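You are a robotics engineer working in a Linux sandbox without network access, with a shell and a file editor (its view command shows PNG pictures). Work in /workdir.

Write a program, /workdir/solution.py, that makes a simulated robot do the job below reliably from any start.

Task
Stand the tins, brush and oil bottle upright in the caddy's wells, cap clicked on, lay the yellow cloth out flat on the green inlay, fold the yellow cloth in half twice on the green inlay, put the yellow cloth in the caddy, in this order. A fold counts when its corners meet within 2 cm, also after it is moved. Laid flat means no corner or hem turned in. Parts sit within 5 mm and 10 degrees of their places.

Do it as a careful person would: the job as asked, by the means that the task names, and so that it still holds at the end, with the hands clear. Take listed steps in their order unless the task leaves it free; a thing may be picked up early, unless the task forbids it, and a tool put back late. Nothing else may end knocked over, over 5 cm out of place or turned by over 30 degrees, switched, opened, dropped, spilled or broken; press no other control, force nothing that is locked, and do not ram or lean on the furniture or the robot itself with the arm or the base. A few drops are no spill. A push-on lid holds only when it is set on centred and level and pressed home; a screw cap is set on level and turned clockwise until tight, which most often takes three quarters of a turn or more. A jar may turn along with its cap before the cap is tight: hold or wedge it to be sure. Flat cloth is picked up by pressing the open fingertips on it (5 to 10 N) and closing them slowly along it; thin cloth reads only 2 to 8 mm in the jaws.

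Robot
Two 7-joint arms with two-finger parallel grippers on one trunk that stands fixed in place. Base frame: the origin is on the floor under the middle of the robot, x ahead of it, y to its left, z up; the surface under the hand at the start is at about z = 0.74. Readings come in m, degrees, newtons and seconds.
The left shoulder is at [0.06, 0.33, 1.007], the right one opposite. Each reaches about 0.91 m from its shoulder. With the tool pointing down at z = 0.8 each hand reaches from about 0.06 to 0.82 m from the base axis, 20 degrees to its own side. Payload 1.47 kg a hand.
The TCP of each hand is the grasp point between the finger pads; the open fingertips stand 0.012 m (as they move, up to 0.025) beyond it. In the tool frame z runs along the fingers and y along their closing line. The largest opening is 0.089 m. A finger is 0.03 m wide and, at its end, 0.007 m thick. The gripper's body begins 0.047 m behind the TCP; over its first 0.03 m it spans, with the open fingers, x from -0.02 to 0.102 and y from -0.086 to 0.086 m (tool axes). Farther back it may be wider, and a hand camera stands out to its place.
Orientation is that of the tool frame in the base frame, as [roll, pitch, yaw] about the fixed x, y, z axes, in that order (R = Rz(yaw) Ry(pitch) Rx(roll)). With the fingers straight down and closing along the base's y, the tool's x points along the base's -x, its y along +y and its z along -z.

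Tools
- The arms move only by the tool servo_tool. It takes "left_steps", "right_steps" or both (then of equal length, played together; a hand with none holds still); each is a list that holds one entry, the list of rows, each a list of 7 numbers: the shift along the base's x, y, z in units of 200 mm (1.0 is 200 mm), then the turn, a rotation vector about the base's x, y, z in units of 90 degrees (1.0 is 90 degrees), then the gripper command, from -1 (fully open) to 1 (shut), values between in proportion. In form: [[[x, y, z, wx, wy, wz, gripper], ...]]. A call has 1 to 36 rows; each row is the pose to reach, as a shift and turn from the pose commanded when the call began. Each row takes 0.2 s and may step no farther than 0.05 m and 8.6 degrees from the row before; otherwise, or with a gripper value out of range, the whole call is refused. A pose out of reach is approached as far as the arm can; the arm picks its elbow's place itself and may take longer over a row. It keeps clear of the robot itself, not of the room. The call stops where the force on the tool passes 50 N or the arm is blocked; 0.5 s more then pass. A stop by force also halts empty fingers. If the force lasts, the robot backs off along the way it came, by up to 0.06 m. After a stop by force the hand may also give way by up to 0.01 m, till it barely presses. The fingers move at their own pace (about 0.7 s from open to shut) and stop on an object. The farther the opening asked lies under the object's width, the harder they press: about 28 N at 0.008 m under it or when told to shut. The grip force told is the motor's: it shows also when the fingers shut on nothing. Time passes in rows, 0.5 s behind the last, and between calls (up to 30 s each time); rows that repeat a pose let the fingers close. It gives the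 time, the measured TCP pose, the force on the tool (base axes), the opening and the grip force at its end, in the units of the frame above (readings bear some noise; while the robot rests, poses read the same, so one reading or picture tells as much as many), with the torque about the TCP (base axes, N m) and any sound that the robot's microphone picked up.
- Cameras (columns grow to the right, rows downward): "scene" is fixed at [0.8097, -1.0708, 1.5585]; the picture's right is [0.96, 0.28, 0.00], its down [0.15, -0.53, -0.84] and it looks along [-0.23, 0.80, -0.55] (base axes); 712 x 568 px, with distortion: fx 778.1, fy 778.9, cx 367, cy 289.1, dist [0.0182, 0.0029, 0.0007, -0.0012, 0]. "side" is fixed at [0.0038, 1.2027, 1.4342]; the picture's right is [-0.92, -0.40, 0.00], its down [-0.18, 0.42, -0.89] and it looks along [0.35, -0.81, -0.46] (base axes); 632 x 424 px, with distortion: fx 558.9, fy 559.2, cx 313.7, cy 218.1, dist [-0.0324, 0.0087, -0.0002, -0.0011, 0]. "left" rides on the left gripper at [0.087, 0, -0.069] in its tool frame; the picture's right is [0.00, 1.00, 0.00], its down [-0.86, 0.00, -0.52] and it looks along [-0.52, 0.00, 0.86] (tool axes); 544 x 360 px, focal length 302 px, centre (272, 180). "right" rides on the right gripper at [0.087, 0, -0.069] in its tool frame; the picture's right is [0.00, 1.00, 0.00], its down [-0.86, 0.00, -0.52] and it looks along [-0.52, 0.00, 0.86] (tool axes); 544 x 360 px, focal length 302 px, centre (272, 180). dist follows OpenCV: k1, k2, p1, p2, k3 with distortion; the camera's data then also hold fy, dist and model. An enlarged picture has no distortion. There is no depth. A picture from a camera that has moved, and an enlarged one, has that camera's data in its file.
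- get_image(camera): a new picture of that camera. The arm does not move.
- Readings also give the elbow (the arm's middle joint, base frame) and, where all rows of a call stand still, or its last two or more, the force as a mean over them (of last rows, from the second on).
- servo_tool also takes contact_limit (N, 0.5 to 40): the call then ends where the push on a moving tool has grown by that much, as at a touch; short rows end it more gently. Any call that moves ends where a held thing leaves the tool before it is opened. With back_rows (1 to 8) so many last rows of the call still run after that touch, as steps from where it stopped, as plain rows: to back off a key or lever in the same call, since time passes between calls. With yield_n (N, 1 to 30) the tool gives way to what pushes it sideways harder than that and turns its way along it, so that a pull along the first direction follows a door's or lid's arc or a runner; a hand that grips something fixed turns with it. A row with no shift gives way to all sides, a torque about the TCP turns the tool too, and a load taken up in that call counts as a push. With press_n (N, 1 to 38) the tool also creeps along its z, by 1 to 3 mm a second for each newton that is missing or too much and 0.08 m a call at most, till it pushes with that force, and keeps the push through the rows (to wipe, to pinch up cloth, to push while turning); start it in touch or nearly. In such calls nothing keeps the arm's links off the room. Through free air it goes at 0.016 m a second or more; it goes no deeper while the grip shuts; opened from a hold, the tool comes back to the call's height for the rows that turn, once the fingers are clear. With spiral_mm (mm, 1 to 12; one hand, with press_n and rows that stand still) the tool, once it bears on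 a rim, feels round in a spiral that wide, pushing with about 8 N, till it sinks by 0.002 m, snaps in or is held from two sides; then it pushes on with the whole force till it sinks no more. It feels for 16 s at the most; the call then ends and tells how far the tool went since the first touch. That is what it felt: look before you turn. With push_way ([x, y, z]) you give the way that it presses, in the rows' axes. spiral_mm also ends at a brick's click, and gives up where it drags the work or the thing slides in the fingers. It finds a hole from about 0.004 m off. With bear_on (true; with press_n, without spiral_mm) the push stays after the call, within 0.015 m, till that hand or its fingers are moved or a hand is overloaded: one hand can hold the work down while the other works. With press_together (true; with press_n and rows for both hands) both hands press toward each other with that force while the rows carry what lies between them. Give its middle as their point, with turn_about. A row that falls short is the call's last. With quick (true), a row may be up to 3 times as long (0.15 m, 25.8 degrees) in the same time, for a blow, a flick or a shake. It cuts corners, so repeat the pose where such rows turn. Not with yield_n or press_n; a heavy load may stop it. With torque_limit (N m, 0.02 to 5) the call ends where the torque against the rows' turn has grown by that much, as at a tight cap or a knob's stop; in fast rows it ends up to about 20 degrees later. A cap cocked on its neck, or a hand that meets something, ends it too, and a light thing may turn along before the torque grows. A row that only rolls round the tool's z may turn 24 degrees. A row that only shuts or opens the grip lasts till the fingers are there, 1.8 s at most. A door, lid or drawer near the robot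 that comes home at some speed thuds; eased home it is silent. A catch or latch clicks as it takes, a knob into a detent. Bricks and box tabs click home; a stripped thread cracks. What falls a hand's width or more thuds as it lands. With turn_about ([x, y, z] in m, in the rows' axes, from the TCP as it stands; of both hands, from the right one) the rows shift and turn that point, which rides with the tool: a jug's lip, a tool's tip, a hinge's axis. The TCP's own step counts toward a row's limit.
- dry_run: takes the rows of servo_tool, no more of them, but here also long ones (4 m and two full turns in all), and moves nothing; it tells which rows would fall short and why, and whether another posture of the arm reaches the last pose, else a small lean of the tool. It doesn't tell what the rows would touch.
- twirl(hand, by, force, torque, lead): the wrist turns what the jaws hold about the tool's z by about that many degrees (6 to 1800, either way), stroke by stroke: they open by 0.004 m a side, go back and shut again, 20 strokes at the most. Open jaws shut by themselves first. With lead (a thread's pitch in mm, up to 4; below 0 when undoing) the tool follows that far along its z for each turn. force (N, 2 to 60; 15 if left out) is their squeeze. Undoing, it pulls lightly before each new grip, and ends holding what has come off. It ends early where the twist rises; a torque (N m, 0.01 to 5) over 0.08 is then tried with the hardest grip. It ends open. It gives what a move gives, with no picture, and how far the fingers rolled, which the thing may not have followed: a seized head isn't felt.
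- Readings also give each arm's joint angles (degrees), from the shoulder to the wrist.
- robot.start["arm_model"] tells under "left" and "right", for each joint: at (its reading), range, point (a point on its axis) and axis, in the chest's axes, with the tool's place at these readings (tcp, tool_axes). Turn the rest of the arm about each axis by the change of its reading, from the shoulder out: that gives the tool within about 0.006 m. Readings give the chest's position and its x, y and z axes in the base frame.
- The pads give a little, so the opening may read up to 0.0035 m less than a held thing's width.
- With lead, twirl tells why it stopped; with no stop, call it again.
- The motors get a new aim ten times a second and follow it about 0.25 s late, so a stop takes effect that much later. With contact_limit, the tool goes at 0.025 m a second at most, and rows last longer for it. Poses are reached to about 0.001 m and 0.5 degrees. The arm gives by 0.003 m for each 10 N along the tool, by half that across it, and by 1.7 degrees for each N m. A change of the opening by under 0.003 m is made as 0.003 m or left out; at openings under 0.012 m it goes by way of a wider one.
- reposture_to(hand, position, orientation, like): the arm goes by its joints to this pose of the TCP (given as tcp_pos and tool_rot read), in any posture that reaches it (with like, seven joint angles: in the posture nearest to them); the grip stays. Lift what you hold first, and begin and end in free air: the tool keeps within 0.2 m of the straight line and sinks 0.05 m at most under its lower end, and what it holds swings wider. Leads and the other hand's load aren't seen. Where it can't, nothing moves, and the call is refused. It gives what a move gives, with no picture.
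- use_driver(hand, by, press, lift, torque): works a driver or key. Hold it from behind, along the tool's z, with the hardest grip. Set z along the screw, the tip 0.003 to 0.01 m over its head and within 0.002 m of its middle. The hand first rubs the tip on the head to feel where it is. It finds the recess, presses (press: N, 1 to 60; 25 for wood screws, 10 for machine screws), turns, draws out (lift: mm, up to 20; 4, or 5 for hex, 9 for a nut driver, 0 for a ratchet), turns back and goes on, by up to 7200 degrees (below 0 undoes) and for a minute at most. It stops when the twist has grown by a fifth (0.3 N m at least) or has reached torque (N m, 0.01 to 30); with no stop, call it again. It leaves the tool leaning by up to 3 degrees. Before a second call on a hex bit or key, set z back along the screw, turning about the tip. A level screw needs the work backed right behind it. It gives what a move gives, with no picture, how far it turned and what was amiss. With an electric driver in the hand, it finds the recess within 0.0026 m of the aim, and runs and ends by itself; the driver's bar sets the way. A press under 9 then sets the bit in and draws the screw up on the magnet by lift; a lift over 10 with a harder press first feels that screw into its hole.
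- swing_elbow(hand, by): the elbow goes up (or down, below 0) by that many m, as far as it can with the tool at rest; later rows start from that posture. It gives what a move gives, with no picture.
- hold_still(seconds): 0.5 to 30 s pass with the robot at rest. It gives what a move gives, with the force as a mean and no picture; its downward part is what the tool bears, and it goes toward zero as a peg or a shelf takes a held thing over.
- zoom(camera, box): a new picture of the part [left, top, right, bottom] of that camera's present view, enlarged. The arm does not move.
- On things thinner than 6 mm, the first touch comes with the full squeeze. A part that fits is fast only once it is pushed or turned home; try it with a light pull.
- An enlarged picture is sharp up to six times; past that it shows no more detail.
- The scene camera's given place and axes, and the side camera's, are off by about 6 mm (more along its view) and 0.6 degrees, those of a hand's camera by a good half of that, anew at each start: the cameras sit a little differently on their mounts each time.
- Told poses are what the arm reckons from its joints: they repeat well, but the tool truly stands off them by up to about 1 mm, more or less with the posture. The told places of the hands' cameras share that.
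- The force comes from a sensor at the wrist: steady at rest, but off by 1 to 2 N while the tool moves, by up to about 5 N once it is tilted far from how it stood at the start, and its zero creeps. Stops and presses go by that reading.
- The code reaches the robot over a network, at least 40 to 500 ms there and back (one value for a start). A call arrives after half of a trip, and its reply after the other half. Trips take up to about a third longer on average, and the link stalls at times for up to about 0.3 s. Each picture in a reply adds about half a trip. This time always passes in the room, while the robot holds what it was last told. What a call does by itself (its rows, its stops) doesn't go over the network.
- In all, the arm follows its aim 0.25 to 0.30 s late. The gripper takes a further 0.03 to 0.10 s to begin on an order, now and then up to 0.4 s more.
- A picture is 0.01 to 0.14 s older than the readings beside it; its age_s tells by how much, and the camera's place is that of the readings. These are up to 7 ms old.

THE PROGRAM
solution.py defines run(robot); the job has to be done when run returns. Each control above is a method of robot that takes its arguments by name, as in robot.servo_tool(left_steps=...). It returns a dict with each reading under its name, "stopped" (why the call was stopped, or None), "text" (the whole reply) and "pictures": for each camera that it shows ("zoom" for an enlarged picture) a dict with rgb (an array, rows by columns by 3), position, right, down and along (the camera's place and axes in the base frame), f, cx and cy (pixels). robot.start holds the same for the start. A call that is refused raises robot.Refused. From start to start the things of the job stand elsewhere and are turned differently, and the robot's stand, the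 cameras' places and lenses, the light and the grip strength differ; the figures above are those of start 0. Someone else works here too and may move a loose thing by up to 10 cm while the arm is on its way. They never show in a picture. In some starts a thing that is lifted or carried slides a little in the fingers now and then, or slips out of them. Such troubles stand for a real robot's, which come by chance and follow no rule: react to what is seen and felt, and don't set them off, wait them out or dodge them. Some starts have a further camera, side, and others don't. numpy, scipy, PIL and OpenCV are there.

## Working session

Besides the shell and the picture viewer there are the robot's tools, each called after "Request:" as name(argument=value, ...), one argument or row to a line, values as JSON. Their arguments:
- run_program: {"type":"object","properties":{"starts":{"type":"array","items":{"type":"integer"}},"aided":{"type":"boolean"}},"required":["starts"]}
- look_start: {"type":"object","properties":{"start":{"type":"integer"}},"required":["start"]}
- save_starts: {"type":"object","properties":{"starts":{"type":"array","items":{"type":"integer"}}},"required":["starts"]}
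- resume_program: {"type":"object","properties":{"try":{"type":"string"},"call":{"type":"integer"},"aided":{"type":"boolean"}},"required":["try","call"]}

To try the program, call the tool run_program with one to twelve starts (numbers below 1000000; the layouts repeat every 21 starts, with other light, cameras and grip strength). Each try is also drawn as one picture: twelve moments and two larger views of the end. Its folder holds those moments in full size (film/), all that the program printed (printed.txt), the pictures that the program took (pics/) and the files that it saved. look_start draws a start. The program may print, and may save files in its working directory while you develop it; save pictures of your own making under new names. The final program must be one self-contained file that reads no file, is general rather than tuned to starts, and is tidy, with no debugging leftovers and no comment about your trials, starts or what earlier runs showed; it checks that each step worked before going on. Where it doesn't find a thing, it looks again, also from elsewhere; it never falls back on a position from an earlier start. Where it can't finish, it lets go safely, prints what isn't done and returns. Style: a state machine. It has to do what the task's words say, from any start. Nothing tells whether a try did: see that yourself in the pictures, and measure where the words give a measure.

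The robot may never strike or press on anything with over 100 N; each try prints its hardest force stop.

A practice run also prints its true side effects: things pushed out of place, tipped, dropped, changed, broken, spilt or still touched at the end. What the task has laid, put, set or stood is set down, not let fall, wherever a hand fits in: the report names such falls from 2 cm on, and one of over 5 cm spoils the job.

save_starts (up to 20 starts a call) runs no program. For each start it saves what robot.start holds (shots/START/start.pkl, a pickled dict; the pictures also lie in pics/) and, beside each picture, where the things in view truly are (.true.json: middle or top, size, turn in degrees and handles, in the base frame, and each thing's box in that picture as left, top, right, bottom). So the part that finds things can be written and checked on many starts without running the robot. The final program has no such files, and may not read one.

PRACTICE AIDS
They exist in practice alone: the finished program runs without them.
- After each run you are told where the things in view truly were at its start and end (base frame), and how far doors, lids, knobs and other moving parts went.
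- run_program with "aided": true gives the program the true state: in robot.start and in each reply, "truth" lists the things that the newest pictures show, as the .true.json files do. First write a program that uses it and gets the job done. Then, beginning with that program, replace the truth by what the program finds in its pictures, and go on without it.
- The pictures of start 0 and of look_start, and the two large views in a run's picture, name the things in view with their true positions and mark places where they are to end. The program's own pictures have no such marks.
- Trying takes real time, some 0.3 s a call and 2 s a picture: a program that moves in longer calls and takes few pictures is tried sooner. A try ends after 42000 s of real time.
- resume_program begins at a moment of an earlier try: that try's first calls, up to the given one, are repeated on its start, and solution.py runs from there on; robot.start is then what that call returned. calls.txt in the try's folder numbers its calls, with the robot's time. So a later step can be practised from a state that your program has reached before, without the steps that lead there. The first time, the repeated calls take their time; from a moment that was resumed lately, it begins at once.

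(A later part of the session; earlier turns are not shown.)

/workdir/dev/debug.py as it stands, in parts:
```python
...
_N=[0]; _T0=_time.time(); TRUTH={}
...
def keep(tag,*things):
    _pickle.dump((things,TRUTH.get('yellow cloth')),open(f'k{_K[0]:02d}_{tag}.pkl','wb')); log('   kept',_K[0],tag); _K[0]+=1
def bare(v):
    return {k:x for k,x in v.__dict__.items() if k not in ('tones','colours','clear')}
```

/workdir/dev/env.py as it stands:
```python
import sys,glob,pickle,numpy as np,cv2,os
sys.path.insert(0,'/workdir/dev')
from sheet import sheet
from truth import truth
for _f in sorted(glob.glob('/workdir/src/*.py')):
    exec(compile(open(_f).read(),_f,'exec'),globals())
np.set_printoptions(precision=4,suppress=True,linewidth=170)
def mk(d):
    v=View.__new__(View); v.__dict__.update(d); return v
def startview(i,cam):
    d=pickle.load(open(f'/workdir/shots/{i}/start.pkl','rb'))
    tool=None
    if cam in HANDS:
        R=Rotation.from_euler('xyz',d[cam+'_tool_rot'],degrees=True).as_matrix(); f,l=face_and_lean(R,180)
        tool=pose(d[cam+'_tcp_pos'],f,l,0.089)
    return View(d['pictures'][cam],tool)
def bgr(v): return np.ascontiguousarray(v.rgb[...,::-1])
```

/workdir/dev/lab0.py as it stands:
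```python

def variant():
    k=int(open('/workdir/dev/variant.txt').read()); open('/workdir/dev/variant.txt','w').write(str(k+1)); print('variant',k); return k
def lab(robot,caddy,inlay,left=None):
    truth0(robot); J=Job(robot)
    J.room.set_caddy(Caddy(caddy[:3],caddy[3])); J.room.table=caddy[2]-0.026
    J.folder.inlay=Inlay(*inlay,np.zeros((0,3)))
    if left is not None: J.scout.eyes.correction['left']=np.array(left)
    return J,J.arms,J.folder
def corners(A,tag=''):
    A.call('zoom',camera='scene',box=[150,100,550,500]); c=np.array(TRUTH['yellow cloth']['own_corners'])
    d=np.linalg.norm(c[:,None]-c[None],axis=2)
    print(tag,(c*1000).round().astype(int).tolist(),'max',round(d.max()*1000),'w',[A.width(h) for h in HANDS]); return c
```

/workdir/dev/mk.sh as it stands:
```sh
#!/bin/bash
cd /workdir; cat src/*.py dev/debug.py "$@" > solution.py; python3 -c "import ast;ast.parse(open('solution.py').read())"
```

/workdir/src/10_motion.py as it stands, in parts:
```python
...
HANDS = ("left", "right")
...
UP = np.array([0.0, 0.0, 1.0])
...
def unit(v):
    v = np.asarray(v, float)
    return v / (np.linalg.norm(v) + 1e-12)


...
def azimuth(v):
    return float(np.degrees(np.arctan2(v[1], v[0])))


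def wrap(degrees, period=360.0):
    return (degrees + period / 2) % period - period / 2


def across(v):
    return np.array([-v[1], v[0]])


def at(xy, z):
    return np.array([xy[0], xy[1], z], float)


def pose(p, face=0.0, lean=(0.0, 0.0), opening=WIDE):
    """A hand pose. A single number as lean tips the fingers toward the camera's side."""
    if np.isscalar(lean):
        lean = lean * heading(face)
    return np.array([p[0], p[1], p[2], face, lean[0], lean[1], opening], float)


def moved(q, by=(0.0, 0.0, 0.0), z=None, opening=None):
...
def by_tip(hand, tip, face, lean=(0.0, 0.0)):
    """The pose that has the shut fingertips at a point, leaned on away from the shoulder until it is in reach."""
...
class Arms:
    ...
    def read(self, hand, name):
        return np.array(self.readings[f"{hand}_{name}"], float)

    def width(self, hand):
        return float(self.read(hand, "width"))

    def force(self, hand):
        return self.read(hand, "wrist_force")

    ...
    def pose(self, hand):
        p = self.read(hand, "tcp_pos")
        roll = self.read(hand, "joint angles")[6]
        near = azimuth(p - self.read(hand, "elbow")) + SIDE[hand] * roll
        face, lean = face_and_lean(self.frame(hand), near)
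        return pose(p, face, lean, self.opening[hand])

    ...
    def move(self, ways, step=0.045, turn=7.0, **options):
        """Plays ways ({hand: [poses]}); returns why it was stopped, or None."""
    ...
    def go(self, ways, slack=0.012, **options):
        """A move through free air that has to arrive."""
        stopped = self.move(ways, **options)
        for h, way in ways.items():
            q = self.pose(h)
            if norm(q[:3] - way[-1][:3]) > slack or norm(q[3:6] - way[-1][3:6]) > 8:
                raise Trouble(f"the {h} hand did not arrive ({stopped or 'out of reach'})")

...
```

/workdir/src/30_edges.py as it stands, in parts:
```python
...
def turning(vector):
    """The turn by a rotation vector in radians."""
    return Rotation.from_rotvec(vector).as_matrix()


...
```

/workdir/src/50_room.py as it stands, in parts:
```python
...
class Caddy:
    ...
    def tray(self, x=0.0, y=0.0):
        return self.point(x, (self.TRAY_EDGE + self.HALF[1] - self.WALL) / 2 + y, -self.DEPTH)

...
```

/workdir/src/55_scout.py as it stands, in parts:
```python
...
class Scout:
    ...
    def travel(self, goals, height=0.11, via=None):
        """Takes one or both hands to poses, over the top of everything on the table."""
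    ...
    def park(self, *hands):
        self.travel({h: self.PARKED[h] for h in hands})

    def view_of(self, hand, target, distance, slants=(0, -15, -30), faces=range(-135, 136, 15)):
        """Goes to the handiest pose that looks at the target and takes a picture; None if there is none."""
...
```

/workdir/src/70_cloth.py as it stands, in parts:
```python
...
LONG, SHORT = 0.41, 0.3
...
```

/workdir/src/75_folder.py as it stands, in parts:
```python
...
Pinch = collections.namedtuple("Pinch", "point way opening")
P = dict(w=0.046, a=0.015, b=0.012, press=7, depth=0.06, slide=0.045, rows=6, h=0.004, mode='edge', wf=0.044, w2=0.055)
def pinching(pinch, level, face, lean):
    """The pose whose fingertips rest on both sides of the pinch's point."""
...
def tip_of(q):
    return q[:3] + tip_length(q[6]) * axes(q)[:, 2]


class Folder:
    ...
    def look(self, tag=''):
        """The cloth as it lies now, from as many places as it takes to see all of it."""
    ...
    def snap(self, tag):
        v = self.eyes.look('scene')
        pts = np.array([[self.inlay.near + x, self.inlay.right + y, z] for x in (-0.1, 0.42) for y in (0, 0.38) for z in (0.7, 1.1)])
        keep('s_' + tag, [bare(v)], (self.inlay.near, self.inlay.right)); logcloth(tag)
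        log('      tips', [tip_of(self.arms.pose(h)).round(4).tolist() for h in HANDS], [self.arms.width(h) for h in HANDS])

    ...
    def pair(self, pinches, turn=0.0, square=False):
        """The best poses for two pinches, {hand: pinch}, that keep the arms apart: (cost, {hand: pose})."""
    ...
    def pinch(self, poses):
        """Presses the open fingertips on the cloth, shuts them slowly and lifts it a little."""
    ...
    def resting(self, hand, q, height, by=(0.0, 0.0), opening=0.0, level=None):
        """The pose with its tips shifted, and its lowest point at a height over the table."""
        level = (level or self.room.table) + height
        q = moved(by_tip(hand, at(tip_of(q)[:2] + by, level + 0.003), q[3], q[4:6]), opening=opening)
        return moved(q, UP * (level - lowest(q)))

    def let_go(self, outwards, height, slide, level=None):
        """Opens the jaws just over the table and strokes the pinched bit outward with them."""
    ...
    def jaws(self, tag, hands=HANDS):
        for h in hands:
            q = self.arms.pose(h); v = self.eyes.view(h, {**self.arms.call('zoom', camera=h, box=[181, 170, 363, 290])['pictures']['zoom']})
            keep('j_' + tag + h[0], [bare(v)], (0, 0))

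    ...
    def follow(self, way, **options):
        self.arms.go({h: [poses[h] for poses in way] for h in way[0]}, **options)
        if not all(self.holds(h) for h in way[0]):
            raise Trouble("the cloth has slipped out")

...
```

Request:
resume_program(
  try="011_start1",
  call=152,
  aided=true,
)

```text
start 1: the program ran to its end; ended at 389 s after 20 calls; force stops 0; side effects: none; picture: runs/012_start1/film.png
truly, at the start (base frame, m): polish tin middle [0.452, -0.123, 0.762], turned -169.0 degrees; wax tin middle [0.474, -0.237, 0.762], turned -139.0 degrees; oil bottle middle [0.457, -0.323, 0.782], turned -27.0 degrees; dusting brush middle [0.471, 0.048, 0.748], turned 33.0 degrees; black bottle cap middle [0.405, -0.233, 0.749], turned 4.0 degrees; yellow cloth middle [0.657, 0.104, 0.759], its own corners [[0.609, 0.146, 0.741], [0.543, 0.116, 0.759], [0.728, 0.013, 0.743], [0.719, 0.21, 0.745]], 24% lying open; green inlay top [0.688, 0.327, 0.74], turned -90.0 degrees; caddy top [0.648, -0.138, 0.745], turned -90.0 degrees; blue t-shirt middle [0.594, 0.482, 0.762], its own corners (two of the hem, then the upper outer ends) [[0.544, 0.459, 0.743], [0.599, 0.488, 0.742], [0.627, 0.42, 0.741], [0.551, 0.597, 0.741]], the middle of its top edge [0.64, 0.517, 0.742], 22% lying open; caddy middle [0.648, -0.17, 0.753], turned -90.0 degrees
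truly, at the end (base frame, m): polish tin middle [0.452, -0.123, 0.762], turned -169.0 degrees; wax tin middle [0.474, -0.237, 0.762], turned -139.0 degrees; oil bottle middle [0.457, -0.323, 0.782], turned -27.0 degrees; dusting brush middle [0.645, -0.332, 0.748], turned -74.0 degrees; black bottle cap middle [0.405, -0.233, 0.749], turned 4.0 degrees; yellow cloth middle [0.651, -0.122, 0.755], its own corners [[0.723, -0.198, 0.746], [0.702, -0.176, 0.746], [0.677, -0.161, 0.748], [0.689, -0.215, 0.767]], 23% lying open; green inlay top [0.688, 0.327, 0.74], turned -90.0 degrees; caddy top [0.649, -0.137, 0.745], turned -90.0 degrees; caddy middle [0.649, -0.17, 0.753], turned -90.0 degrees; blue t-shirt middle [0.595, 0.482, 0.762], its own corners (two of the hem, then the upper outer ends) [[0.544, 0.459, 0.743], [0.599, 0.488, 0.742], [0.628, 0.42, 0.741], [0.551, 0.597, 0.741]], the middle of its top edge [0.64, 0.517, 0.742], 22% lying open
variant 0
depth 0.741151208188696 [ 1.4 -1.8 10.6]
closed [[541, 203, 742], [538, 199, 741], [527, 207, 741], [543, 199, 759]] max 25 w [0.0888, 0.0079]
lifted [[539, 200, 742], [537, 197, 741], [526, 206, 741], [538, 189, 757]] max 26 w [0.0888, 0.0056]
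hanging [[524, 162, 822], [511, 143, 823], [489, 148, 825], [573, 150, 833]] max 84 w [0.0888, 0.0056]
face 89.8999127334931
laid [[721, -199, 747], [701, -177, 746], [677, -163, 747], [686, -214, 767]] max 57 w [0.0888, 0.0056]
end [[723, -198, 746], [702, -176, 746], [677, -161, 748], [689, -215, 767]] max 59 w [0.0888, 0.0888]
```

```bash
cd /workdir && python dev/kv.py '012_start1' '.' 4 0.001; ls runs/012_start1/pics runs/012_start1/film
```

```text
runs/012_start1/film:
00_0s.png
01_21s.png
02_48s.png
03_72s.png
04_96s.png
05_117s.png
06_153s.png
07_189s.png
08_237s.png
09_280s.png
10_349s.png
11_389s.png

runs/012_start1/pics:
195_zoom.json
195_zoom.png
197_zoom.json
197_zoom.png
198_zoom.json
198_zoom.png
200_zoom.json
200_zoom.png
202_scene.json
202_scene.png
204_zoom.json
204_zoom.png
208_right.json
208_right.png
209_zoom.json
209_zoom.png
```

View /workdir/dev/a.png

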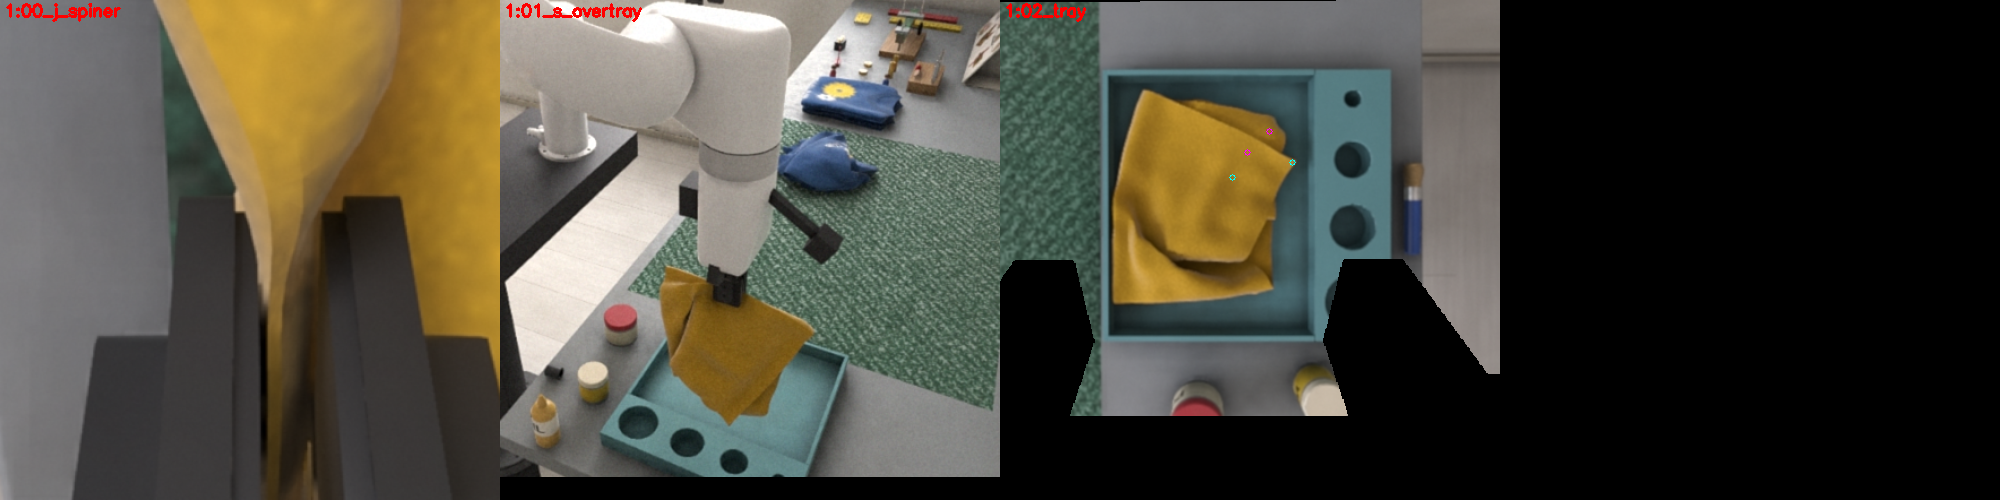

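```bash
cd /workdir && cat > dev/l1.py <<'EOF'
def run(robot):
    k=variant()
    J,A,F=lab(robot,(0.6473,-0.1691,0.7665,0.25),(0.405,-0.029,0.396),[0.00064734,0.0013339,-0.00509462,-0.00711329,-0.00166853,-0.0012139])
    caddy=J.room.caddy
    tip=np.array([0.562,0.207]); way=unit([-0.15,-0.205]); 
    inner,outer,press,top=[(0.045,-0.005,16,0.27),(0.045,-0.005,16,0.17),(0.06,0.012,16,0.27),(0.04,-0.005,12,0.21)][k]
    F.scout.park('left')
    face=azimuth(way)+270
    q=pinching(Pinch(tip+way*(inner+outer)/2,0,inner-outer),J.room.table,face,0)
    q=pose(q[:3],face,0,q[6]); t=tip_of(q); q=by_tip('right',t,face); q[6]=inner-outer; q[:3]+=t-tip_of(q)
    print(q.round(3))
    F.scout.travel({'right':moved(q,0.04*UP)}); A.go({'right':[moved(q,0.012*UP)]},step=0.012)
    p=A.pose('right')
    A.move({'right':[moved(p,opening=q[6]*s) for s in list(np.linspace(1,0,9))+[0,0]]},press_n=press,push_way=[0,0,-1])
    corners(A,'closed'); p=A.pose('right')
    A.move({'right':[moved(p,0.012*UP),moved(p,0.03*UP)]}); corners(A,'lifted'); F.jaws('spine',('right',))
    start=tip_of(p); hang=0.235
    F.follow([{"right": by_tip("right", start + at(0.25 * top * way, 0.6 * top), face)},
                     {"right": by_tip("right", start + at(0.6 * top * way, top), face)}], step=0.03)
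    corners(A,'hanging'); F.snap('hang')
    face-=90; d=unit([0.205,-0.15]); end=caddy.tray(0.1025-0.018*d[0],-0.075-0.018*d[1])
    def over(back, height):
        return {"right": by_tip("right", end+at(-back*d,height), face)}
    if top>0.25:
        F.follow([over(0.28,top)]*3,step=0.03); F.snap('overtray')
        F.follow([over(0.27,hang-0.005),over(0.21,hang-0.03),over(0.12,0.15),over(0.05,0.08),over(0.015,0.04),over(0,0.008)], step=0.015)
    else:
        F.follow([over(0.30,top),over(0.16,top)],step=0.02); F.snap('overtray')
        F.follow([over(0.09,0.13),over(0.04,0.08),over(0.01,0.04),over(0,0.008)], step=0.015)
    corners(A,'laid')
    F.let_go({"right": (0, 0)}, 0.008, 0.0, caddy.tray()[2])
    v=J.scout.view_of('right',caddy.tray(),0.35); keep('tray',[bare(v)],(F.inlay.near,F.inlay.right-0.35)); corners(A,'end')
EOF
echo 0 > dev/variant.txt; dev/mk.sh dev/lab0.py dev/l1.py
```

```text
(no output)
```

Request:
resume_program(
  try="011_start1",
  call=152,
  aided=true,
)

```text
start 1: the program ran to its end; ended at 391 s after 21 calls; force stops 0; side effects: none; picture: runs/013_start1/film.png
truly, at the start (base frame, m): polish tin middle [0.452, -0.123, 0.762], turned -169.0 degrees; wax tin middle [0.474, -0.237, 0.762], turned -139.0 degrees; oil bottle middle [0.457, -0.323, 0.782], turned -27.0 degrees; dusting brush middle [0.471, 0.048, 0.748], turned 33.0 degrees; black bottle cap middle [0.405, -0.233, 0.749], turned 4.0 degrees; yellow cloth middle [0.657, 0.104, 0.759], its own corners [[0.609, 0.146, 0.741], [0.543, 0.116, 0.759], [0.728, 0.013, 0.743], [0.719, 0.21, 0.745]], 24% lying open; green inlay top [0.688, 0.327, 0.74], turned -90.0 degrees; caddy top [0.648, -0.138, 0.745], turned -90.0 degrees; blue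 t-shirt middle [0.594, 0.482, 0.762], its own corners (two of the hem, then the upper outer ends) [[0.544, 0.459, 0.743], [0.599, 0.488, 0.742], [0.627, 0.42, 0.741], [0.551, 0.597, 0.741]], the middle of its top edge [0.64, 0.517, 0.742], 22% lying open; caddy middle [0.648, -0.17, 0.753], turned -90.0 degrees
truly, at the end (base frame, m): polish tin middle [0.452, -0.123, 0.762], turned -169.0 degrees; wax tin middle [0.474, -0.237, 0.762], turned -139.0 degrees; oil bottle middle [0.457, -0.323, 0.782], turned -27.0 degrees; dusting brush middle [0.645, -0.332, 0.748], turned -74.0 degrees; black bottle cap middle [0.405, -0.233, 0.749], turned 4.0 degrees; yellow cloth middle [0.606, -0.046, 0.763], its own corners [[0.62, 0.035, 0.741], [0.61, 0.025, 0.741], [0.62, -0.023, 0.76], [0.742, -0.217, 0.752]], 28% lying open; green inlay top [0.688, 0.327, 0.74], turned -90.0 degrees; caddy top [0.649, -0.138, 0.745], turned -90.0 degrees; caddy middle [0.648, -0.171, 0.753], turned -90.0 degrees; blue t-shirt middle [0.595, 0.482, 0.762], its own corners (two of the hem, then the upper outer ends) [[0.544, 0.459, 0.743], [0.599, 0.488, 0.742], [0.628, 0.42, 0.741], [0.551, 0.597, 0.741]], the middle of its top edge [0.64, 0.517, 0.742], 22% lying open
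variant 0
[5.49000e-01 1.90000e-01 7.63000e-01 1.43807e+02 2.05600e+00 2.18500e+00
 5.00000e-02]
closed [[564, 219, 742], [563, 215, 741], [552, 221, 741], [562, 187, 756]] max 38 w [0.0888, 0.0023]
lifted [[570, 222, 741], [566, 216, 741], [555, 223, 741], [559, 183, 772]] max 51 w [0.0888, 0.0023]
hanging [[546, 182, 741], [545, 173, 741], [483, 64, 783], [467, 57, 1027]] max 322 w [0.0888, 0.0023]
laid [[620, 35, 741], [610, 25, 741], [619, -24, 761], [728, -211, 764]] max 270 w [0.0888, 0.0023]
end [[620, 35, 741], [610, 25, 741], [620, -23, 760], [742, -217, 752]] max 280 w [0.0888, 0.0888]
```

Request:
resume_program(
  try="011_start1",
  call=152,
  aided=true,
)

```text
start 1: the program ran to its end; ended at 394 s after 21 calls; force stops 0; side effects: none; picture: runs/014_start1/film.png
truly, at the start (base frame, m): polish tin middle [0.452, -0.123, 0.762], turned -169.0 degrees; wax tin middle [0.474, -0.237, 0.762], turned -139.0 degrees; oil bottle middle [0.457, -0.323, 0.782], turned -27.0 degrees; dusting brush middle [0.471, 0.048, 0.748], turned 33.0 degrees; black bottle cap middle [0.405, -0.233, 0.749], turned 4.0 degrees; yellow cloth middle [0.657, 0.104, 0.759], its own corners [[0.609, 0.146, 0.741], [0.543, 0.116, 0.759], [0.728, 0.013, 0.743], [0.719, 0.21, 0.745]], 24% lying open; green inlay top [0.688, 0.327, 0.74], turned -90.0 degrees; caddy top [0.648, -0.138, 0.745], turned -90.0 degrees; blue t-shirt middle [0.594, 0.482, 0.762], its own corners (two of the hem, then the upper outer ends) [[0.544, 0.459, 0.743], [0.599, 0.488, 0.742], [0.627, 0.42, 0.741], [0.551, 0.597, 0.741]], the middle of its top edge [0.64, 0.517, 0.742], 22% lying open; caddy middle [0.648, -0.17, 0.753], turned -90.0 degrees
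truly, at the end (base frame, m): polish tin middle [0.452, -0.123, 0.762], turned -169.0 degrees; wax tin middle [0.474, -0.237, 0.762], turned -139.0 degrees; oil bottle middle [0.457, -0.323, 0.782], turned -27.0 degrees; dusting brush middle [0.645, -0.332, 0.748], turned -74.0 degrees; black bottle cap middle [0.405, -0.233, 0.749], turned 4.0 degrees; yellow cloth middle [0.637, -0.049, 0.759], its own corners [[0.665, 0.092, 0.747], [0.689, 0.074, 0.742], [0.703, 0.063, 0.741], [0.746, -0.214, 0.762]], 36% lying open; green inlay top [0.688, 0.327, 0.74], turned -90.0 degrees; caddy top [0.649, -0.138, 0.745], turned -90.0 degrees; caddy middle [0.648, -0.171, 0.753], turned -90.0 degrees; blue t-shirt middle [0.595, 0.482, 0.762], its own corners (two of the hem, then the upper outer ends) [[0.544, 0.459, 0.743], [0.599, 0.488, 0.742], [0.628, 0.42, 0.741], [0.551, 0.597, 0.741]], the middle of its top edge [0.64, 0.517, 0.742], 22% lying open
variant 1
[5.49000e-01 1.90000e-01 7.63000e-01 1.43807e+02 2.05600e+00 2.18500e+00
 5.00000e-02]
closed [[573, 220, 742], [570, 217, 741], [559, 225, 742], [555, 188, 761]] max 42 w [0.0888, 0.0063]
lifted [[571, 219, 741], [569, 217, 741], [558, 225, 742], [552, 188, 779]] max 53 w [0.0888, 0.0023]
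hanging [[571, 219, 741], [569, 217, 741], [558, 225, 741], [495, 108, 932]] max 234 w [0.0888, 0.0023]
laid [[665, 92, 747], [689, 74, 741], [703, 63, 741], [732, -205, 771]] max 305 w [0.0888, 0.0023]
end [[665, 92, 747], [689, 74, 742], [703, 63, 741], [746, -214, 762]] max 317 w [0.0888, 0.0888]
```

```bash
cd /workdir && python - <<'EOF'
s=open('dev/l1.py').read()
s=s.replace("[(0.045,-0.005,16,0.27),(0.045,-0.005,16,0.17),(0.06,0.012,16,0.27),(0.04,-0.005,12,0.21)][k]","[(0.068,0.02,16,0.27),(0.068,0.02,16,0.17),(0.05,0.004,16,0.27),(0.04,-0.005,12,0.21)][k]")
s=s.replace("    q=pose(q[:3],face,0,q[6]); t=tip_of(q); q=by_tip('right',t,face); q[6]=inner-outer; q[:3]+=t-tip_of(q)\n","")
s=s.replace("start=tip_of(p); hang=0.235","start=tip_of(p); hang=0.254-inner")
s=s.replace("caddy.tray(0.1025-0.018*d[0],-0.075-0.018*d[1])","caddy.tray(0.1025-(inner-0.01)*d[0],-0.075-(inner-0.01)*d[1])")
s=s.replace("over(0.28,top)]*3","over(0.23,top-0.03)]*3").replace("[over(0.27,hang-0.005),over(0.21,hang-0.03),over(0.12,0.15),over(0.05,0.08)","[over(0.21,hang-0.005),over(0.15,hang-0.03),over(0.09,0.12),over(0.04,0.07)")
s=s.replace("    print(q.round(3))\n","")
open('dev/l1.py','w').write(s)
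EOF
echo 0 > dev/variant.txt; dev/mk.sh dev/lab0.py dev/l1.py
```

```text
(no output)
```

Request:
resume_program(
  try="011_start1",
  call=152,
  aided=true,
)

```text
start 1: the program ran to its end; ended at 394 s after 21 calls; force stops 0; side effects: none; picture: runs/015_start1/film.png
truly, at the start (base frame, m): polish tin middle [0.452, -0.123, 0.762], turned -169.0 degrees; wax tin middle [0.474, -0.237, 0.762], turned -139.0 degrees; oil bottle middle [0.457, -0.323, 0.782], turned -27.0 degrees; dusting brush middle [0.471, 0.048, 0.748], turned 33.0 degrees; black bottle cap middle [0.405, -0.233, 0.749], turned 4.0 degrees; yellow cloth middle [0.657, 0.104, 0.759], its own corners [[0.609, 0.146, 0.741], [0.543, 0.116, 0.759], [0.728, 0.013, 0.743], [0.719, 0.21, 0.745]], 24% lying open; green inlay top [0.688, 0.327, 0.74], turned -90.0 degrees; caddy top [0.648, -0.138, 0.745], turned -90.0 degrees; blue t-shirt middle [0.594, 0.482, 0.762], its own corners (two of the hem, then the upper outer ends) [[0.544, 0.459, 0.743], [0.599, 0.488, 0.742], [0.627, 0.42, 0.741], [0.551, 0.597, 0.741]], the middle of its top edge [0.64, 0.517, 0.742], 22% lying open; caddy middle [0.648, -0.17, 0.753], turned -90.0 degrees
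truly, at the end (base frame, m): polish tin middle [0.452, -0.123, 0.762], turned -169.0 degrees; wax tin middle [0.474, -0.237, 0.762], turned -139.0 degrees; oil bottle middle [0.457, -0.323, 0.782], turned -27.0 degrees; dusting brush middle [0.645, -0.332, 0.748], turned -74.0 degrees; black bottle cap middle [0.405, -0.233, 0.749], turned 4.0 degrees; yellow cloth middle [0.567, -0.058, 0.76], its own corners [[0.568, 0.075, 0.741], [0.552, 0.054, 0.741], [0.607, -0.007, 0.741], [0.731, -0.19, 0.746]], 37% lying open; green inlay top [0.688, 0.327, 0.74], turned -90.0 degrees; caddy top [0.649, -0.138, 0.745], turned -90.0 degrees; caddy middle [0.648, -0.171, 0.753], turned -90.0 degrees; blue t-shirt middle [0.595, 0.482, 0.762], its own corners (two of the hem, then the upper outer ends) [[0.544, 0.459, 0.743], [0.599, 0.488, 0.742], [0.628, 0.42, 0.741], [0.551, 0.597, 0.741]], the middle of its top edge [0.64, 0.517, 0.742], 22% lying open
variant 0
closed [[549, 191, 741], [546, 188, 740], [535, 197, 740], [550, 193, 744]] max 16 w [0.0888, 0.0053]
lifted [[553, 217, 741], [554, 207, 741], [544, 214, 742], [544, 188, 749]] max 31 w [0.0888, 0.0026]
hanging [[542, 166, 741], [533, 139, 741], [378, 133, 805], [449, 58, 997]] max 293 w [0.0888, 0.0026]
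laid [[568, 75, 741], [553, 53, 741], [608, -8, 741], [721, -187, 746]] max 303 w [0.0888, 0.0026]
end [[568, 75, 741], [552, 54, 741], [607, -7, 741], [731, -190, 746]] max 311 w [0.0888, 0.0888]
```

Request:
resume_program(
  try="011_start1",
  call=152,
  aided=true,
)

```text
start 1: the program ran to its end; ended at 392 s after 21 calls; force stops 0; side effects: none; picture: runs/016_start1/film.png
truly, at the start (base frame, m): polish tin middle [0.452, -0.123, 0.762], turned -169.0 degrees; wax tin middle [0.474, -0.237, 0.762], turned -139.0 degrees; oil bottle middle [0.457, -0.323, 0.782], turned -27.0 degrees; dusting brush middle [0.471, 0.048, 0.748], turned 33.0 degrees; black bottle cap middle [0.405, -0.233, 0.749], turned 4.0 degrees; yellow cloth middle [0.657, 0.104, 0.759], its own corners [[0.609, 0.146, 0.741], [0.543, 0.116, 0.759], [0.728, 0.013, 0.743], [0.719, 0.21, 0.745]], 24% lying open; green inlay top [0.688, 0.327, 0.74], turned -90.0 degrees; caddy top [0.648, -0.138, 0.745], turned -90.0 degrees; blue t-shirt middle [0.594, 0.482, 0.762], its own corners (two of the hem, then the upper outer ends) [[0.544, 0.459, 0.743], [0.599, 0.488, 0.742], [0.627, 0.42, 0.741], [0.551, 0.597, 0.741]], the middle of its top edge [0.64, 0.517, 0.742], 22% lying open; caddy middle [0.648, -0.17, 0.753], turned -90.0 degrees
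truly, at the end (base frame, m): polish tin middle [0.452, -0.123, 0.762], turned -169.0 degrees; wax tin middle [0.474, -0.237, 0.762], turned -139.0 degrees; oil bottle middle [0.457, -0.323, 0.782], turned -27.0 degrees; dusting brush middle [0.645, -0.332, 0.748], turned -74.0 degrees; black bottle cap middle [0.405, -0.233, 0.749], turned 4.0 degrees; yellow cloth middle [0.612, -0.041, 0.758], its own corners [[0.623, 0.103, 0.741], [0.649, 0.085, 0.745], [0.665, 0.07, 0.741], [0.737, -0.193, 0.75]], 36% lying open; green inlay top [0.688, 0.327, 0.74], turned -90.0 degrees; caddy top [0.649, -0.138, 0.745], turned -90.0 degrees; caddy middle [0.648, -0.171, 0.753], turned -90.0 degrees; blue t-shirt middle [0.595, 0.482, 0.762], its own corners (two of the hem, then the upper outer ends) [[0.544, 0.459, 0.743], [0.599, 0.488, 0.742], [0.628, 0.42, 0.741], [0.551, 0.597, 0.741]], the middle of its top edge [0.64, 0.517, 0.742], 22% lying open
variant 1
closed [[550, 190, 741], [546, 187, 740], [536, 197, 740], [550, 192, 747]] max 16 w [0.0888, 0.0059]
lifted [[559, 212, 741], [555, 206, 741], [544, 213, 742], [544, 187, 749]] max 30 w [0.0888, 0.0026]
hanging [[560, 213, 741], [555, 206, 741], [543, 214, 742], [485, 106, 898]] max 204 w [0.0888, 0.0026]
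laid [[624, 103, 741], [649, 84, 745], [665, 70, 741], [720, -186, 746]] max 305 w [0.0888, 0.0026]
end [[623, 103, 741], [649, 85, 745], [665, 70, 741], [737, -193, 750]] max 317 w [0.0888, 0.0888]
```

```bash
cd /workdir && python dev/kv.py '01[56]_start1' '.' 4 0.0012
```

```text
(no output)
```

View /workdir/dev/a.png

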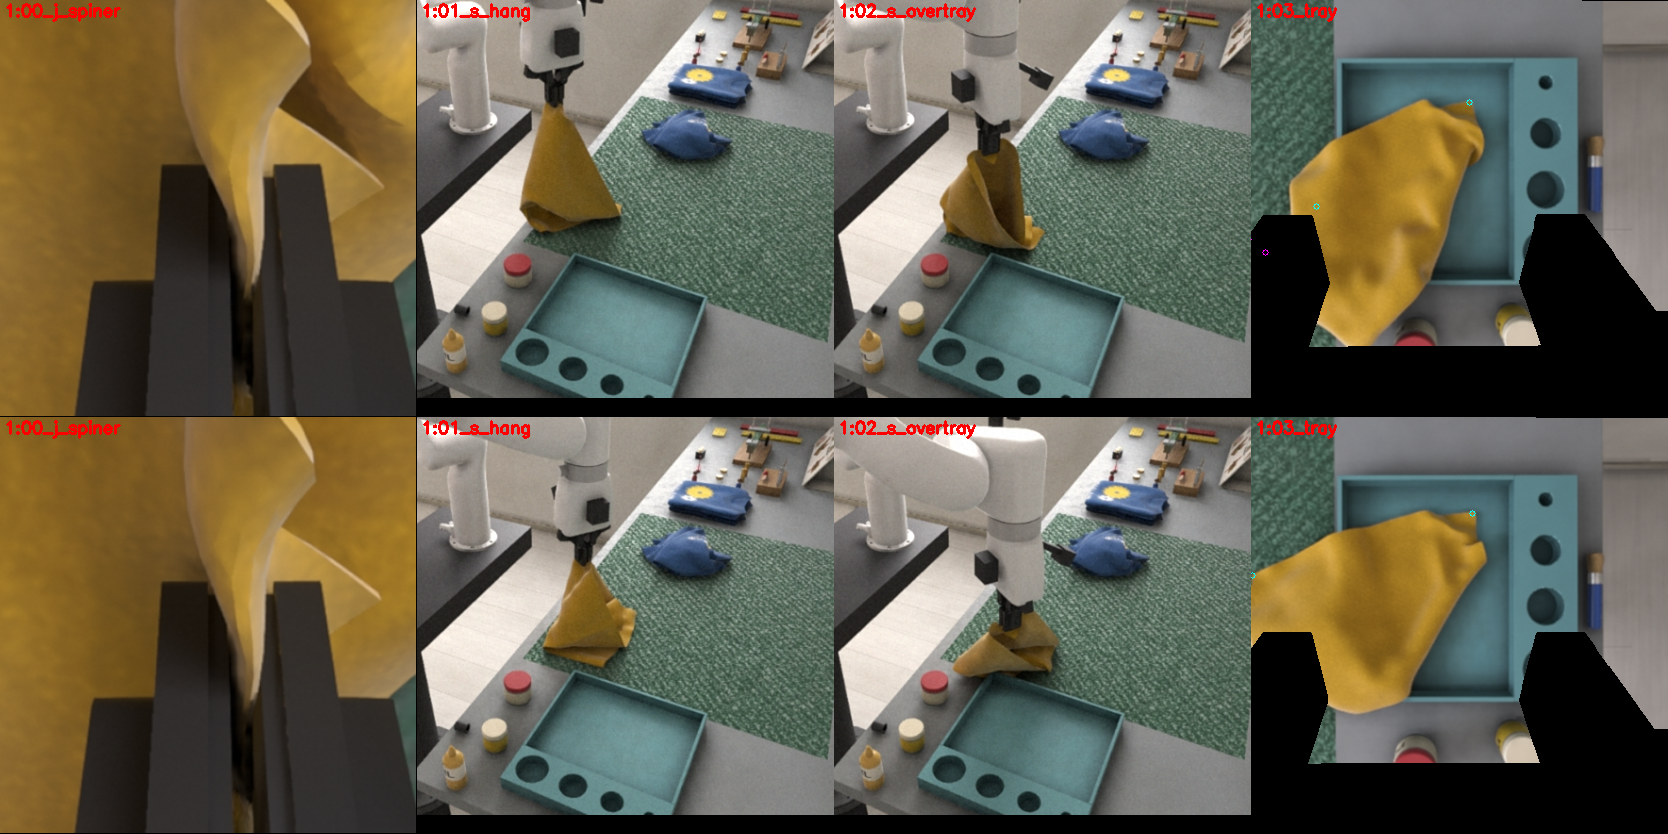

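```bash
cd /workdir && cat > dev/l2.py <<'EOF'
def fold2(self, ends, length, opening, spine, tail):
    a,b=ends; line=unit(a-b)
    pinches = {"left": Pinch(a - P['a'] * line, azimuth(across(line)), opening), "right": Pinch(b + P['a'] * line, azimuth(across(line)), opening)}
    turn=wrap(azimuth(across(tail))-azimuth(line),180)
    _,poses=self.pair(pinches, turn, square=True)
    print([q.round(3).tolist() for q in poses.values()],turn)
    self.pinch(poses); corners(self.arms,'pinched')
    tips = {h: tip_of(self.arms.pose(h)) for h in HANDS}
    middle, hang = sum(tips.values()) / 2, length / 2 - opening / 2
    def held(back,height,share=1):
        spin = turning(np.radians(share * turn) * UP)
        c=middle+share*(at(spine+back*tail,0)-middle)
        return {h: by_tip(h, at(c + spin @ (tips[h] - middle), self.room.table + height), poses[h][3] + share * turn, (spin@at(poses[h][4:6],0))[:2]) for h in HANDS}
    far=hang+0.06
    self.follow([held(far,hang+0.025,s) for s in (0,0,0.25,0.5,0.75,1,1,1)],step=0.025); corners(self.arms,'tent')
    lay = [held(far - 0.06 * a / 90 - hang * np.sin(np.radians(a)), 0.01 + (hang - 0.012) * np.cos(np.radians(a))) for a in (10, 25, 40, 55, 70, 82)]
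    self.follow(lay + [{h: self.resting(h, q, 0.005) for h, q in held(0, 0.0).items()}], step=0.02); corners(self.arms,'laid')
    self.let_go({h: -tail for h in HANDS}, 0.008, 0.0)
def run(robot):
    J,A,F=lab(robot,(0.6473,-0.1691,0.7665,0.25),(0.405,-0.029,0.396),[0.00064734,0.0013339,-0.00509462,-0.00711329,-0.00166853,-0.0012139])
    box=np.array([[0.019, 0.035], [0.021, 0.338], [0.228, 0.337], [0.227, 0.034]])+[0.405,-0.029]
    P['press']=11
    fold2(F,((box[2]+box[3])/2,(box[0]+box[1])/2),SHORT,0.05,np.array([0.62,0.06]),np.array([0,1.0]))
    sheet=F.look('fold2'); corners(A,'folded'); print(sheet.box.round(4).tolist()); F.scout.park('left'); print(_N[0])
EOF
dev/mk.sh dev/lab0.py dev/l2.py
```

```text
(no output)
```

Request:
resume_program(
  try="011_start1",
  call=133,
  aided=true,
)

```text
start 1: the program ran to its end; ended at 346 s after 17 calls; force stops 0; side effects: none; picture: runs/017_start1/film.png
truly, at the start (base frame, m): polish tin middle [0.452, -0.123, 0.762], turned -169.0 degrees; wax tin middle [0.474, -0.237, 0.762], turned -139.0 degrees; oil bottle middle [0.457, -0.323, 0.782], turned -27.0 degrees; dusting brush middle [0.471, 0.048, 0.748], turned 33.0 degrees; black bottle cap middle [0.405, -0.233, 0.749], turned 4.0 degrees; yellow cloth middle [0.657, 0.104, 0.759], its own corners [[0.609, 0.146, 0.741], [0.543, 0.116, 0.759], [0.728, 0.013, 0.743], [0.719, 0.21, 0.745]], 24% lying open; green inlay top [0.688, 0.327, 0.74], turned -90.0 degrees; caddy top [0.648, -0.138, 0.745], turned -90.0 degrees; blue t-shirt middle [0.594, 0.482, 0.762], its own corners (two of the hem, then the upper outer ends) [[0.544, 0.459, 0.743], [0.599, 0.488, 0.742], [0.627, 0.42, 0.741], [0.551, 0.597, 0.741]],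 the middle of its top edge [0.64, 0.517, 0.742], 22% lying open; caddy middle [0.648, -0.17, 0.753], turned -90.0 degrees
truly, at the end (base frame, m): polish tin middle [0.452, -0.123, 0.762], turned -169.0 degrees; wax tin middle [0.474, -0.237, 0.762], turned -139.0 degrees; oil bottle middle [0.457, -0.323, 0.782], turned -27.0 degrees; dusting brush middle [0.645, -0.332, 0.748], turned -74.0 degrees; black bottle cap middle [0.405, -0.233, 0.749], turned 4.0 degrees; yellow cloth middle [0.594, 0.13, 0.751], its own corners [[0.596, 0.116, 0.741], [0.566, 0.244, 0.756], [0.714, 0.197, 0.75], [0.722, 0.172, 0.741]], 30% lying open; green inlay top [0.688, 0.327, 0.74], turned -90.0 degrees; caddy top [0.649, -0.138, 0.745], turned -90.0 degrees; blue t-shirt middle [0.595, 0.482, 0.762], its own corners (two of the hem, then the upper outer ends) [[0.544, 0.459, 0.743], [0.599, 0.488, 0.742], [0.628, 0.42, 0.741], [0.551, 0.597, 0.741]], the middle of its top edge [0.64, 0.517, 0.742], 22% lying open
[[0.618, 0.157, 0.763, -0.276, 0.0, -0.0, 0.05], [0.436, 0.157, 0.767, -0.276, 24.0, -0.116, 0.05]] 0.2761221009454857
pinched [[632, 28, 741], [622, 287, 748], [626, 291, 752], [630, 32, 759]] max 263 w [0.0023, 0.0026]
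tent [[601, 130, 741], [584, 263, 756], [722, 267, 759], [708, 234, 758]] max 184 w [0.0023, 0.0026]
laid [[595, 115, 741], [566, 244, 756], [717, 193, 749], [723, 170, 741]] max 174 w [0.0023, 0.0033]
folded [[596, 116, 741], [566, 244, 756], [714, 197, 750], [722, 172, 741]] max 172 w [0.0888, 0.0888]
[[0.4983, 0.032], [0.4827, 0.235], [0.7152, 0.2529], [0.7308, 0.0499]]
17
```

```bash
cd /workdir && python dev/kv.py '017_start1' '.' 4 0.001; tail -n 3 runs/017_start1/calls.txt; grep PINCH runs/017_start1/log.txt
```

```text
148 342.2 s zoom
149 342.9 s zoom
150 345.5 s servo_tool
   PINCH [0.046, 0.012, 0.004, 0.045] [0.0063, 0.0026] [0.0023, 0.0026] [[-0.0, 0.0, -0.0], [-0.0, 24.0, -0.0]]
```

View /workdir/dev/a.png

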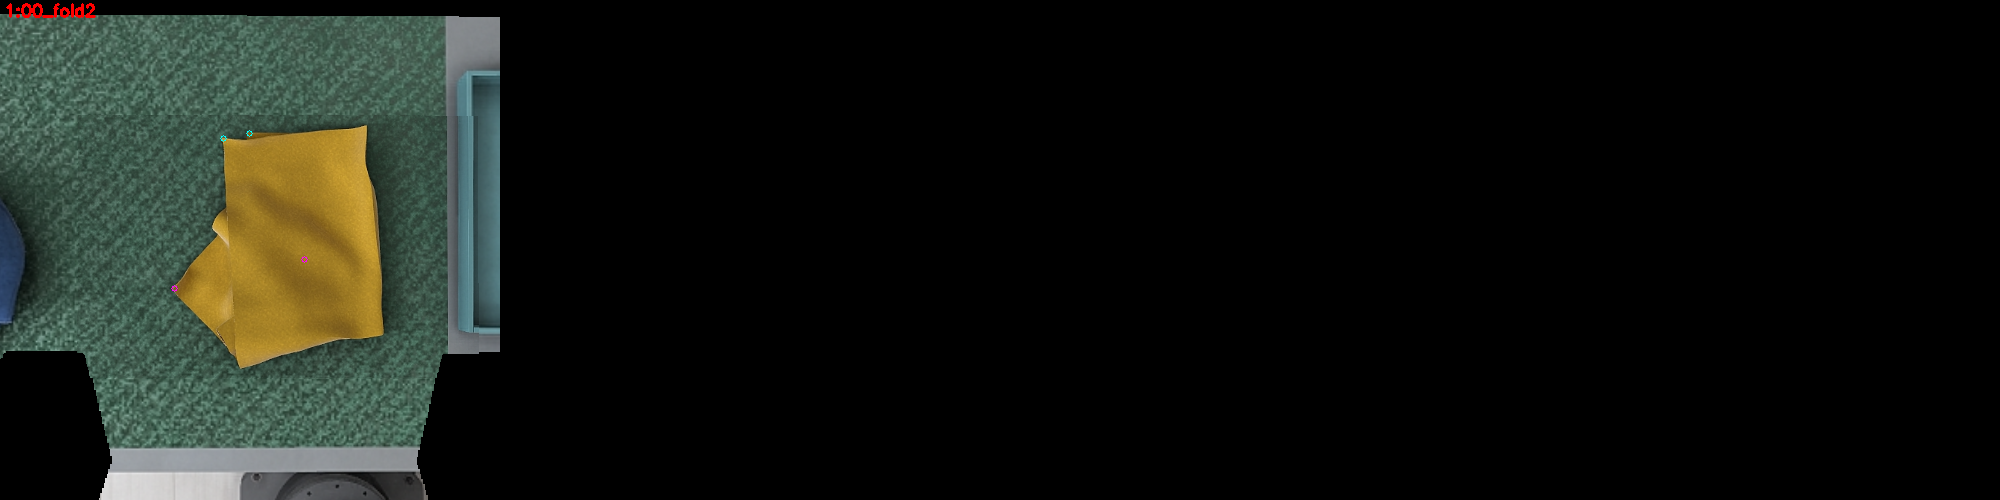

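```bash
cd /workdir && cat > dev/l3.py <<'EOF'
def trial(A,F,hand,xy,way,w,press,last,rows=8,lean=0,tag=''):
    q=pinching(Pinch(np.array(xy),way,w),F.room.table,way-90,lean)
    F.scout.travel({hand:moved(q,0.03*UP)},0.03); A.go({hand:[moved(q,0.008*UP)]},step=0.012)
    p=A.pose(hand); ws=[]
    A.move({hand:[moved(p,opening=w*s) for s in list(np.linspace(1,0,rows+1))+[0,0]]},press_n=press,push_way=[0,0,-1]); ws.append(A.width(hand)); f=A.force(hand)[2]
    if last:
        A.move({hand:[A.pose(hand)]*3},press_n=last,push_way=[0,0,-1]); ws.append(A.width(hand))
    F.jaws(f'closed{w}_{press}',(hand,))
    p=A.pose(hand)
    A.move({hand:[moved(p,0.012*UP),moved(p,0.035*UP)]}); ws.append(A.width(hand)); F.jaws('up',(hand,))
    A.move({hand:[moved(p,0.004*UP)]},step=0.015); p=A.pose(hand)
    A.move({hand:[moved(p,opening=w*s) for s in [0,0]+list(np.linspace(0.25,1,6))]},press_n=6,push_way=[0,0,-1])
    A.move({hand:[moved(A.pose(hand),0.04*UP)]})
    corners(A,f'{w} {press} {last} {lean} F{f} -> {ws}')
def run(robot):
    k=variant()
    J,A,F=lab(robot,(0.6473,-0.1691,0.7665,0.25),(0.405,-0.029,0.396),[0.00064734,0.0013339,-0.00509462,-0.00711329,-0.00166853,-0.0012139])
    F.scout.park('left')
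    for w,press,last in [(0.055,7,0),(0.07,7,0),(0.055,4,0),(0.055,12,3),(0.07,12,3),(0.085,7,3),(0.045,7,3),(0.07,5,0)]:
        trial(A,F,'right',(0.612,0.157),90,w,press,last)
EOF
echo 0 > dev/variant.txt; dev/mk.sh dev/lab0.py dev/l3.py
```

```text
(no output)
```

Request:
resume_program(
  try="011_start1",
  call=133,
  aided=true,
)

```text
start 1: the program crashed; ended at 314 s after 2 calls; force stops 0; side effects: none; picture: runs/018_start1/film.png
truly, at the start (base frame, m): polish tin middle [0.452, -0.123, 0.762], turned -169.0 degrees; wax tin middle [0.474, -0.237, 0.762], turned -139.0 degrees; oil bottle middle [0.457, -0.323, 0.782], turned -27.0 degrees; dusting brush middle [0.471, 0.048, 0.748], turned 33.0 degrees; black bottle cap middle [0.405, -0.233, 0.749], turned 4.0 degrees; yellow cloth middle [0.657, 0.104, 0.759], its own corners [[0.609, 0.146, 0.741], [0.543, 0.116, 0.759], [0.728, 0.013, 0.743], [0.719, 0.21, 0.745]], 24% lying open; green inlay top [0.688, 0.327, 0.74], turned -90.0 degrees; caddy top [0.648, -0.138, 0.745], turned -90.0 degrees; blue t-shirt middle [0.594, 0.482, 0.762], its own corners (two of the hem, then the upper outer ends) [[0.544, 0.459, 0.743], [0.599, 0.488, 0.742], [0.627, 0.42, 0.741], [0.551, 0.597, 0.741]], the middle of its top edge [0.64, 0.517, 0.742], 22% lying open; caddy middle [0.648, -0.17, 0.753], turned -90.0 degrees
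truly, at the end (base frame, m): polish tin middle [0.452, -0.123, 0.762], turned -169.0 degrees; wax tin middle [0.474, -0.237, 0.762], turned -139.0 degrees; oil bottle middle [0.457, -0.323, 0.782], turned -27.0 degrees; dusting brush middle [0.645, -0.332, 0.748], turned -74.0 degrees; black bottle cap middle [0.405, -0.233, 0.749], turned 4.0 degrees; yellow cloth middle [0.533, 0.157, 0.743], its own corners [[0.627, 0.01, 0.741], [0.627, 0.299, 0.748], [0.634, 0.305, 0.753], [0.626, 0.01, 0.759]], 49% lying open; green inlay top [0.688, 0.327, 0.74], turned -90.0 degrees; caddy top [0.649, -0.138, 0.745], turned -90.0 degrees; blue t-shirt middle [0.595, 0.482, 0.762], its own corners (two of the hem, then the upper outer ends) [[0.544, 0.459, 0.743], [0.599, 0.488, 0.742], [0.628, 0.42, 0.741], [0.551, 0.597, 0.741]], the middle of its top edge [0.64, 0.517, 0.742], 22% lying open; caddy middle [0.648, -0.171, 0.753], turned -90.0 degrees
variant 0
Traceback (most recent call last):
  File "solution.py", line 1960, in run
    trial(A,F,'right',(0.612,0.157),90,w,press,last)
    ~~~~~^^^^^^^^^^^^^^^^^^^^^^^^^^^^^^^^^^^^^^^^^^^
  File "solution.py", line 1943, in trial
    F.scout.travel({hand:moved(q,0.03*UP)},0.03); A.go({hand:[moved(q,0.008*UP)]},step=0.012)
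    ~~~~~~~~~~~~~~^^^^^^^^^^^^^^^^^^^^^^^^^^^^^^
  File "solution.py", line 913, in travel
    self.arms.go({h: [poses[h] for poses in way] for h in goals})
    ~~~~~~~~~~~~^^^^^^^^^^^^^^^^^^^^^^^^^^^^^^^^^^^^^^^^^^^^^^^^^
  File "solution.py", line 281, in go
    raise Trouble(f"the {h} hand did not arrive ({stopped or 'out of reach'})")
<run_path>.Trouble: the right hand did not arrive (out of reach)
```

```bash
cd /workdir && ls runs | tail -n 2; python dev/kv.py "$(ls runs | tail -n 1)" '.' 8 0.002
```

```text
017_start1
018_start1
Traceback (most recent call last):
  File "/workdir/dev/kv.py", line 30, in <module>
    sheet(F,int(sys.argv[3]) if len(sys.argv)>3 else 7,'/workdir/dev/a.png',1,L)
    ~~~~~^^^^^^^^^^^^^^^^^^^^^^^^^^^^^^^^^^^^^^^^^^^^^^^^^^^^^^^^^^^^^^^^^^^^^^^
  File "/workdir/dev/sheet.py", line 10, in sheet
    h=max(i.shape[0] for i in ims);w=max(i.shape[1] for i in ims)
ValueError: max() iterable argument is empty
```

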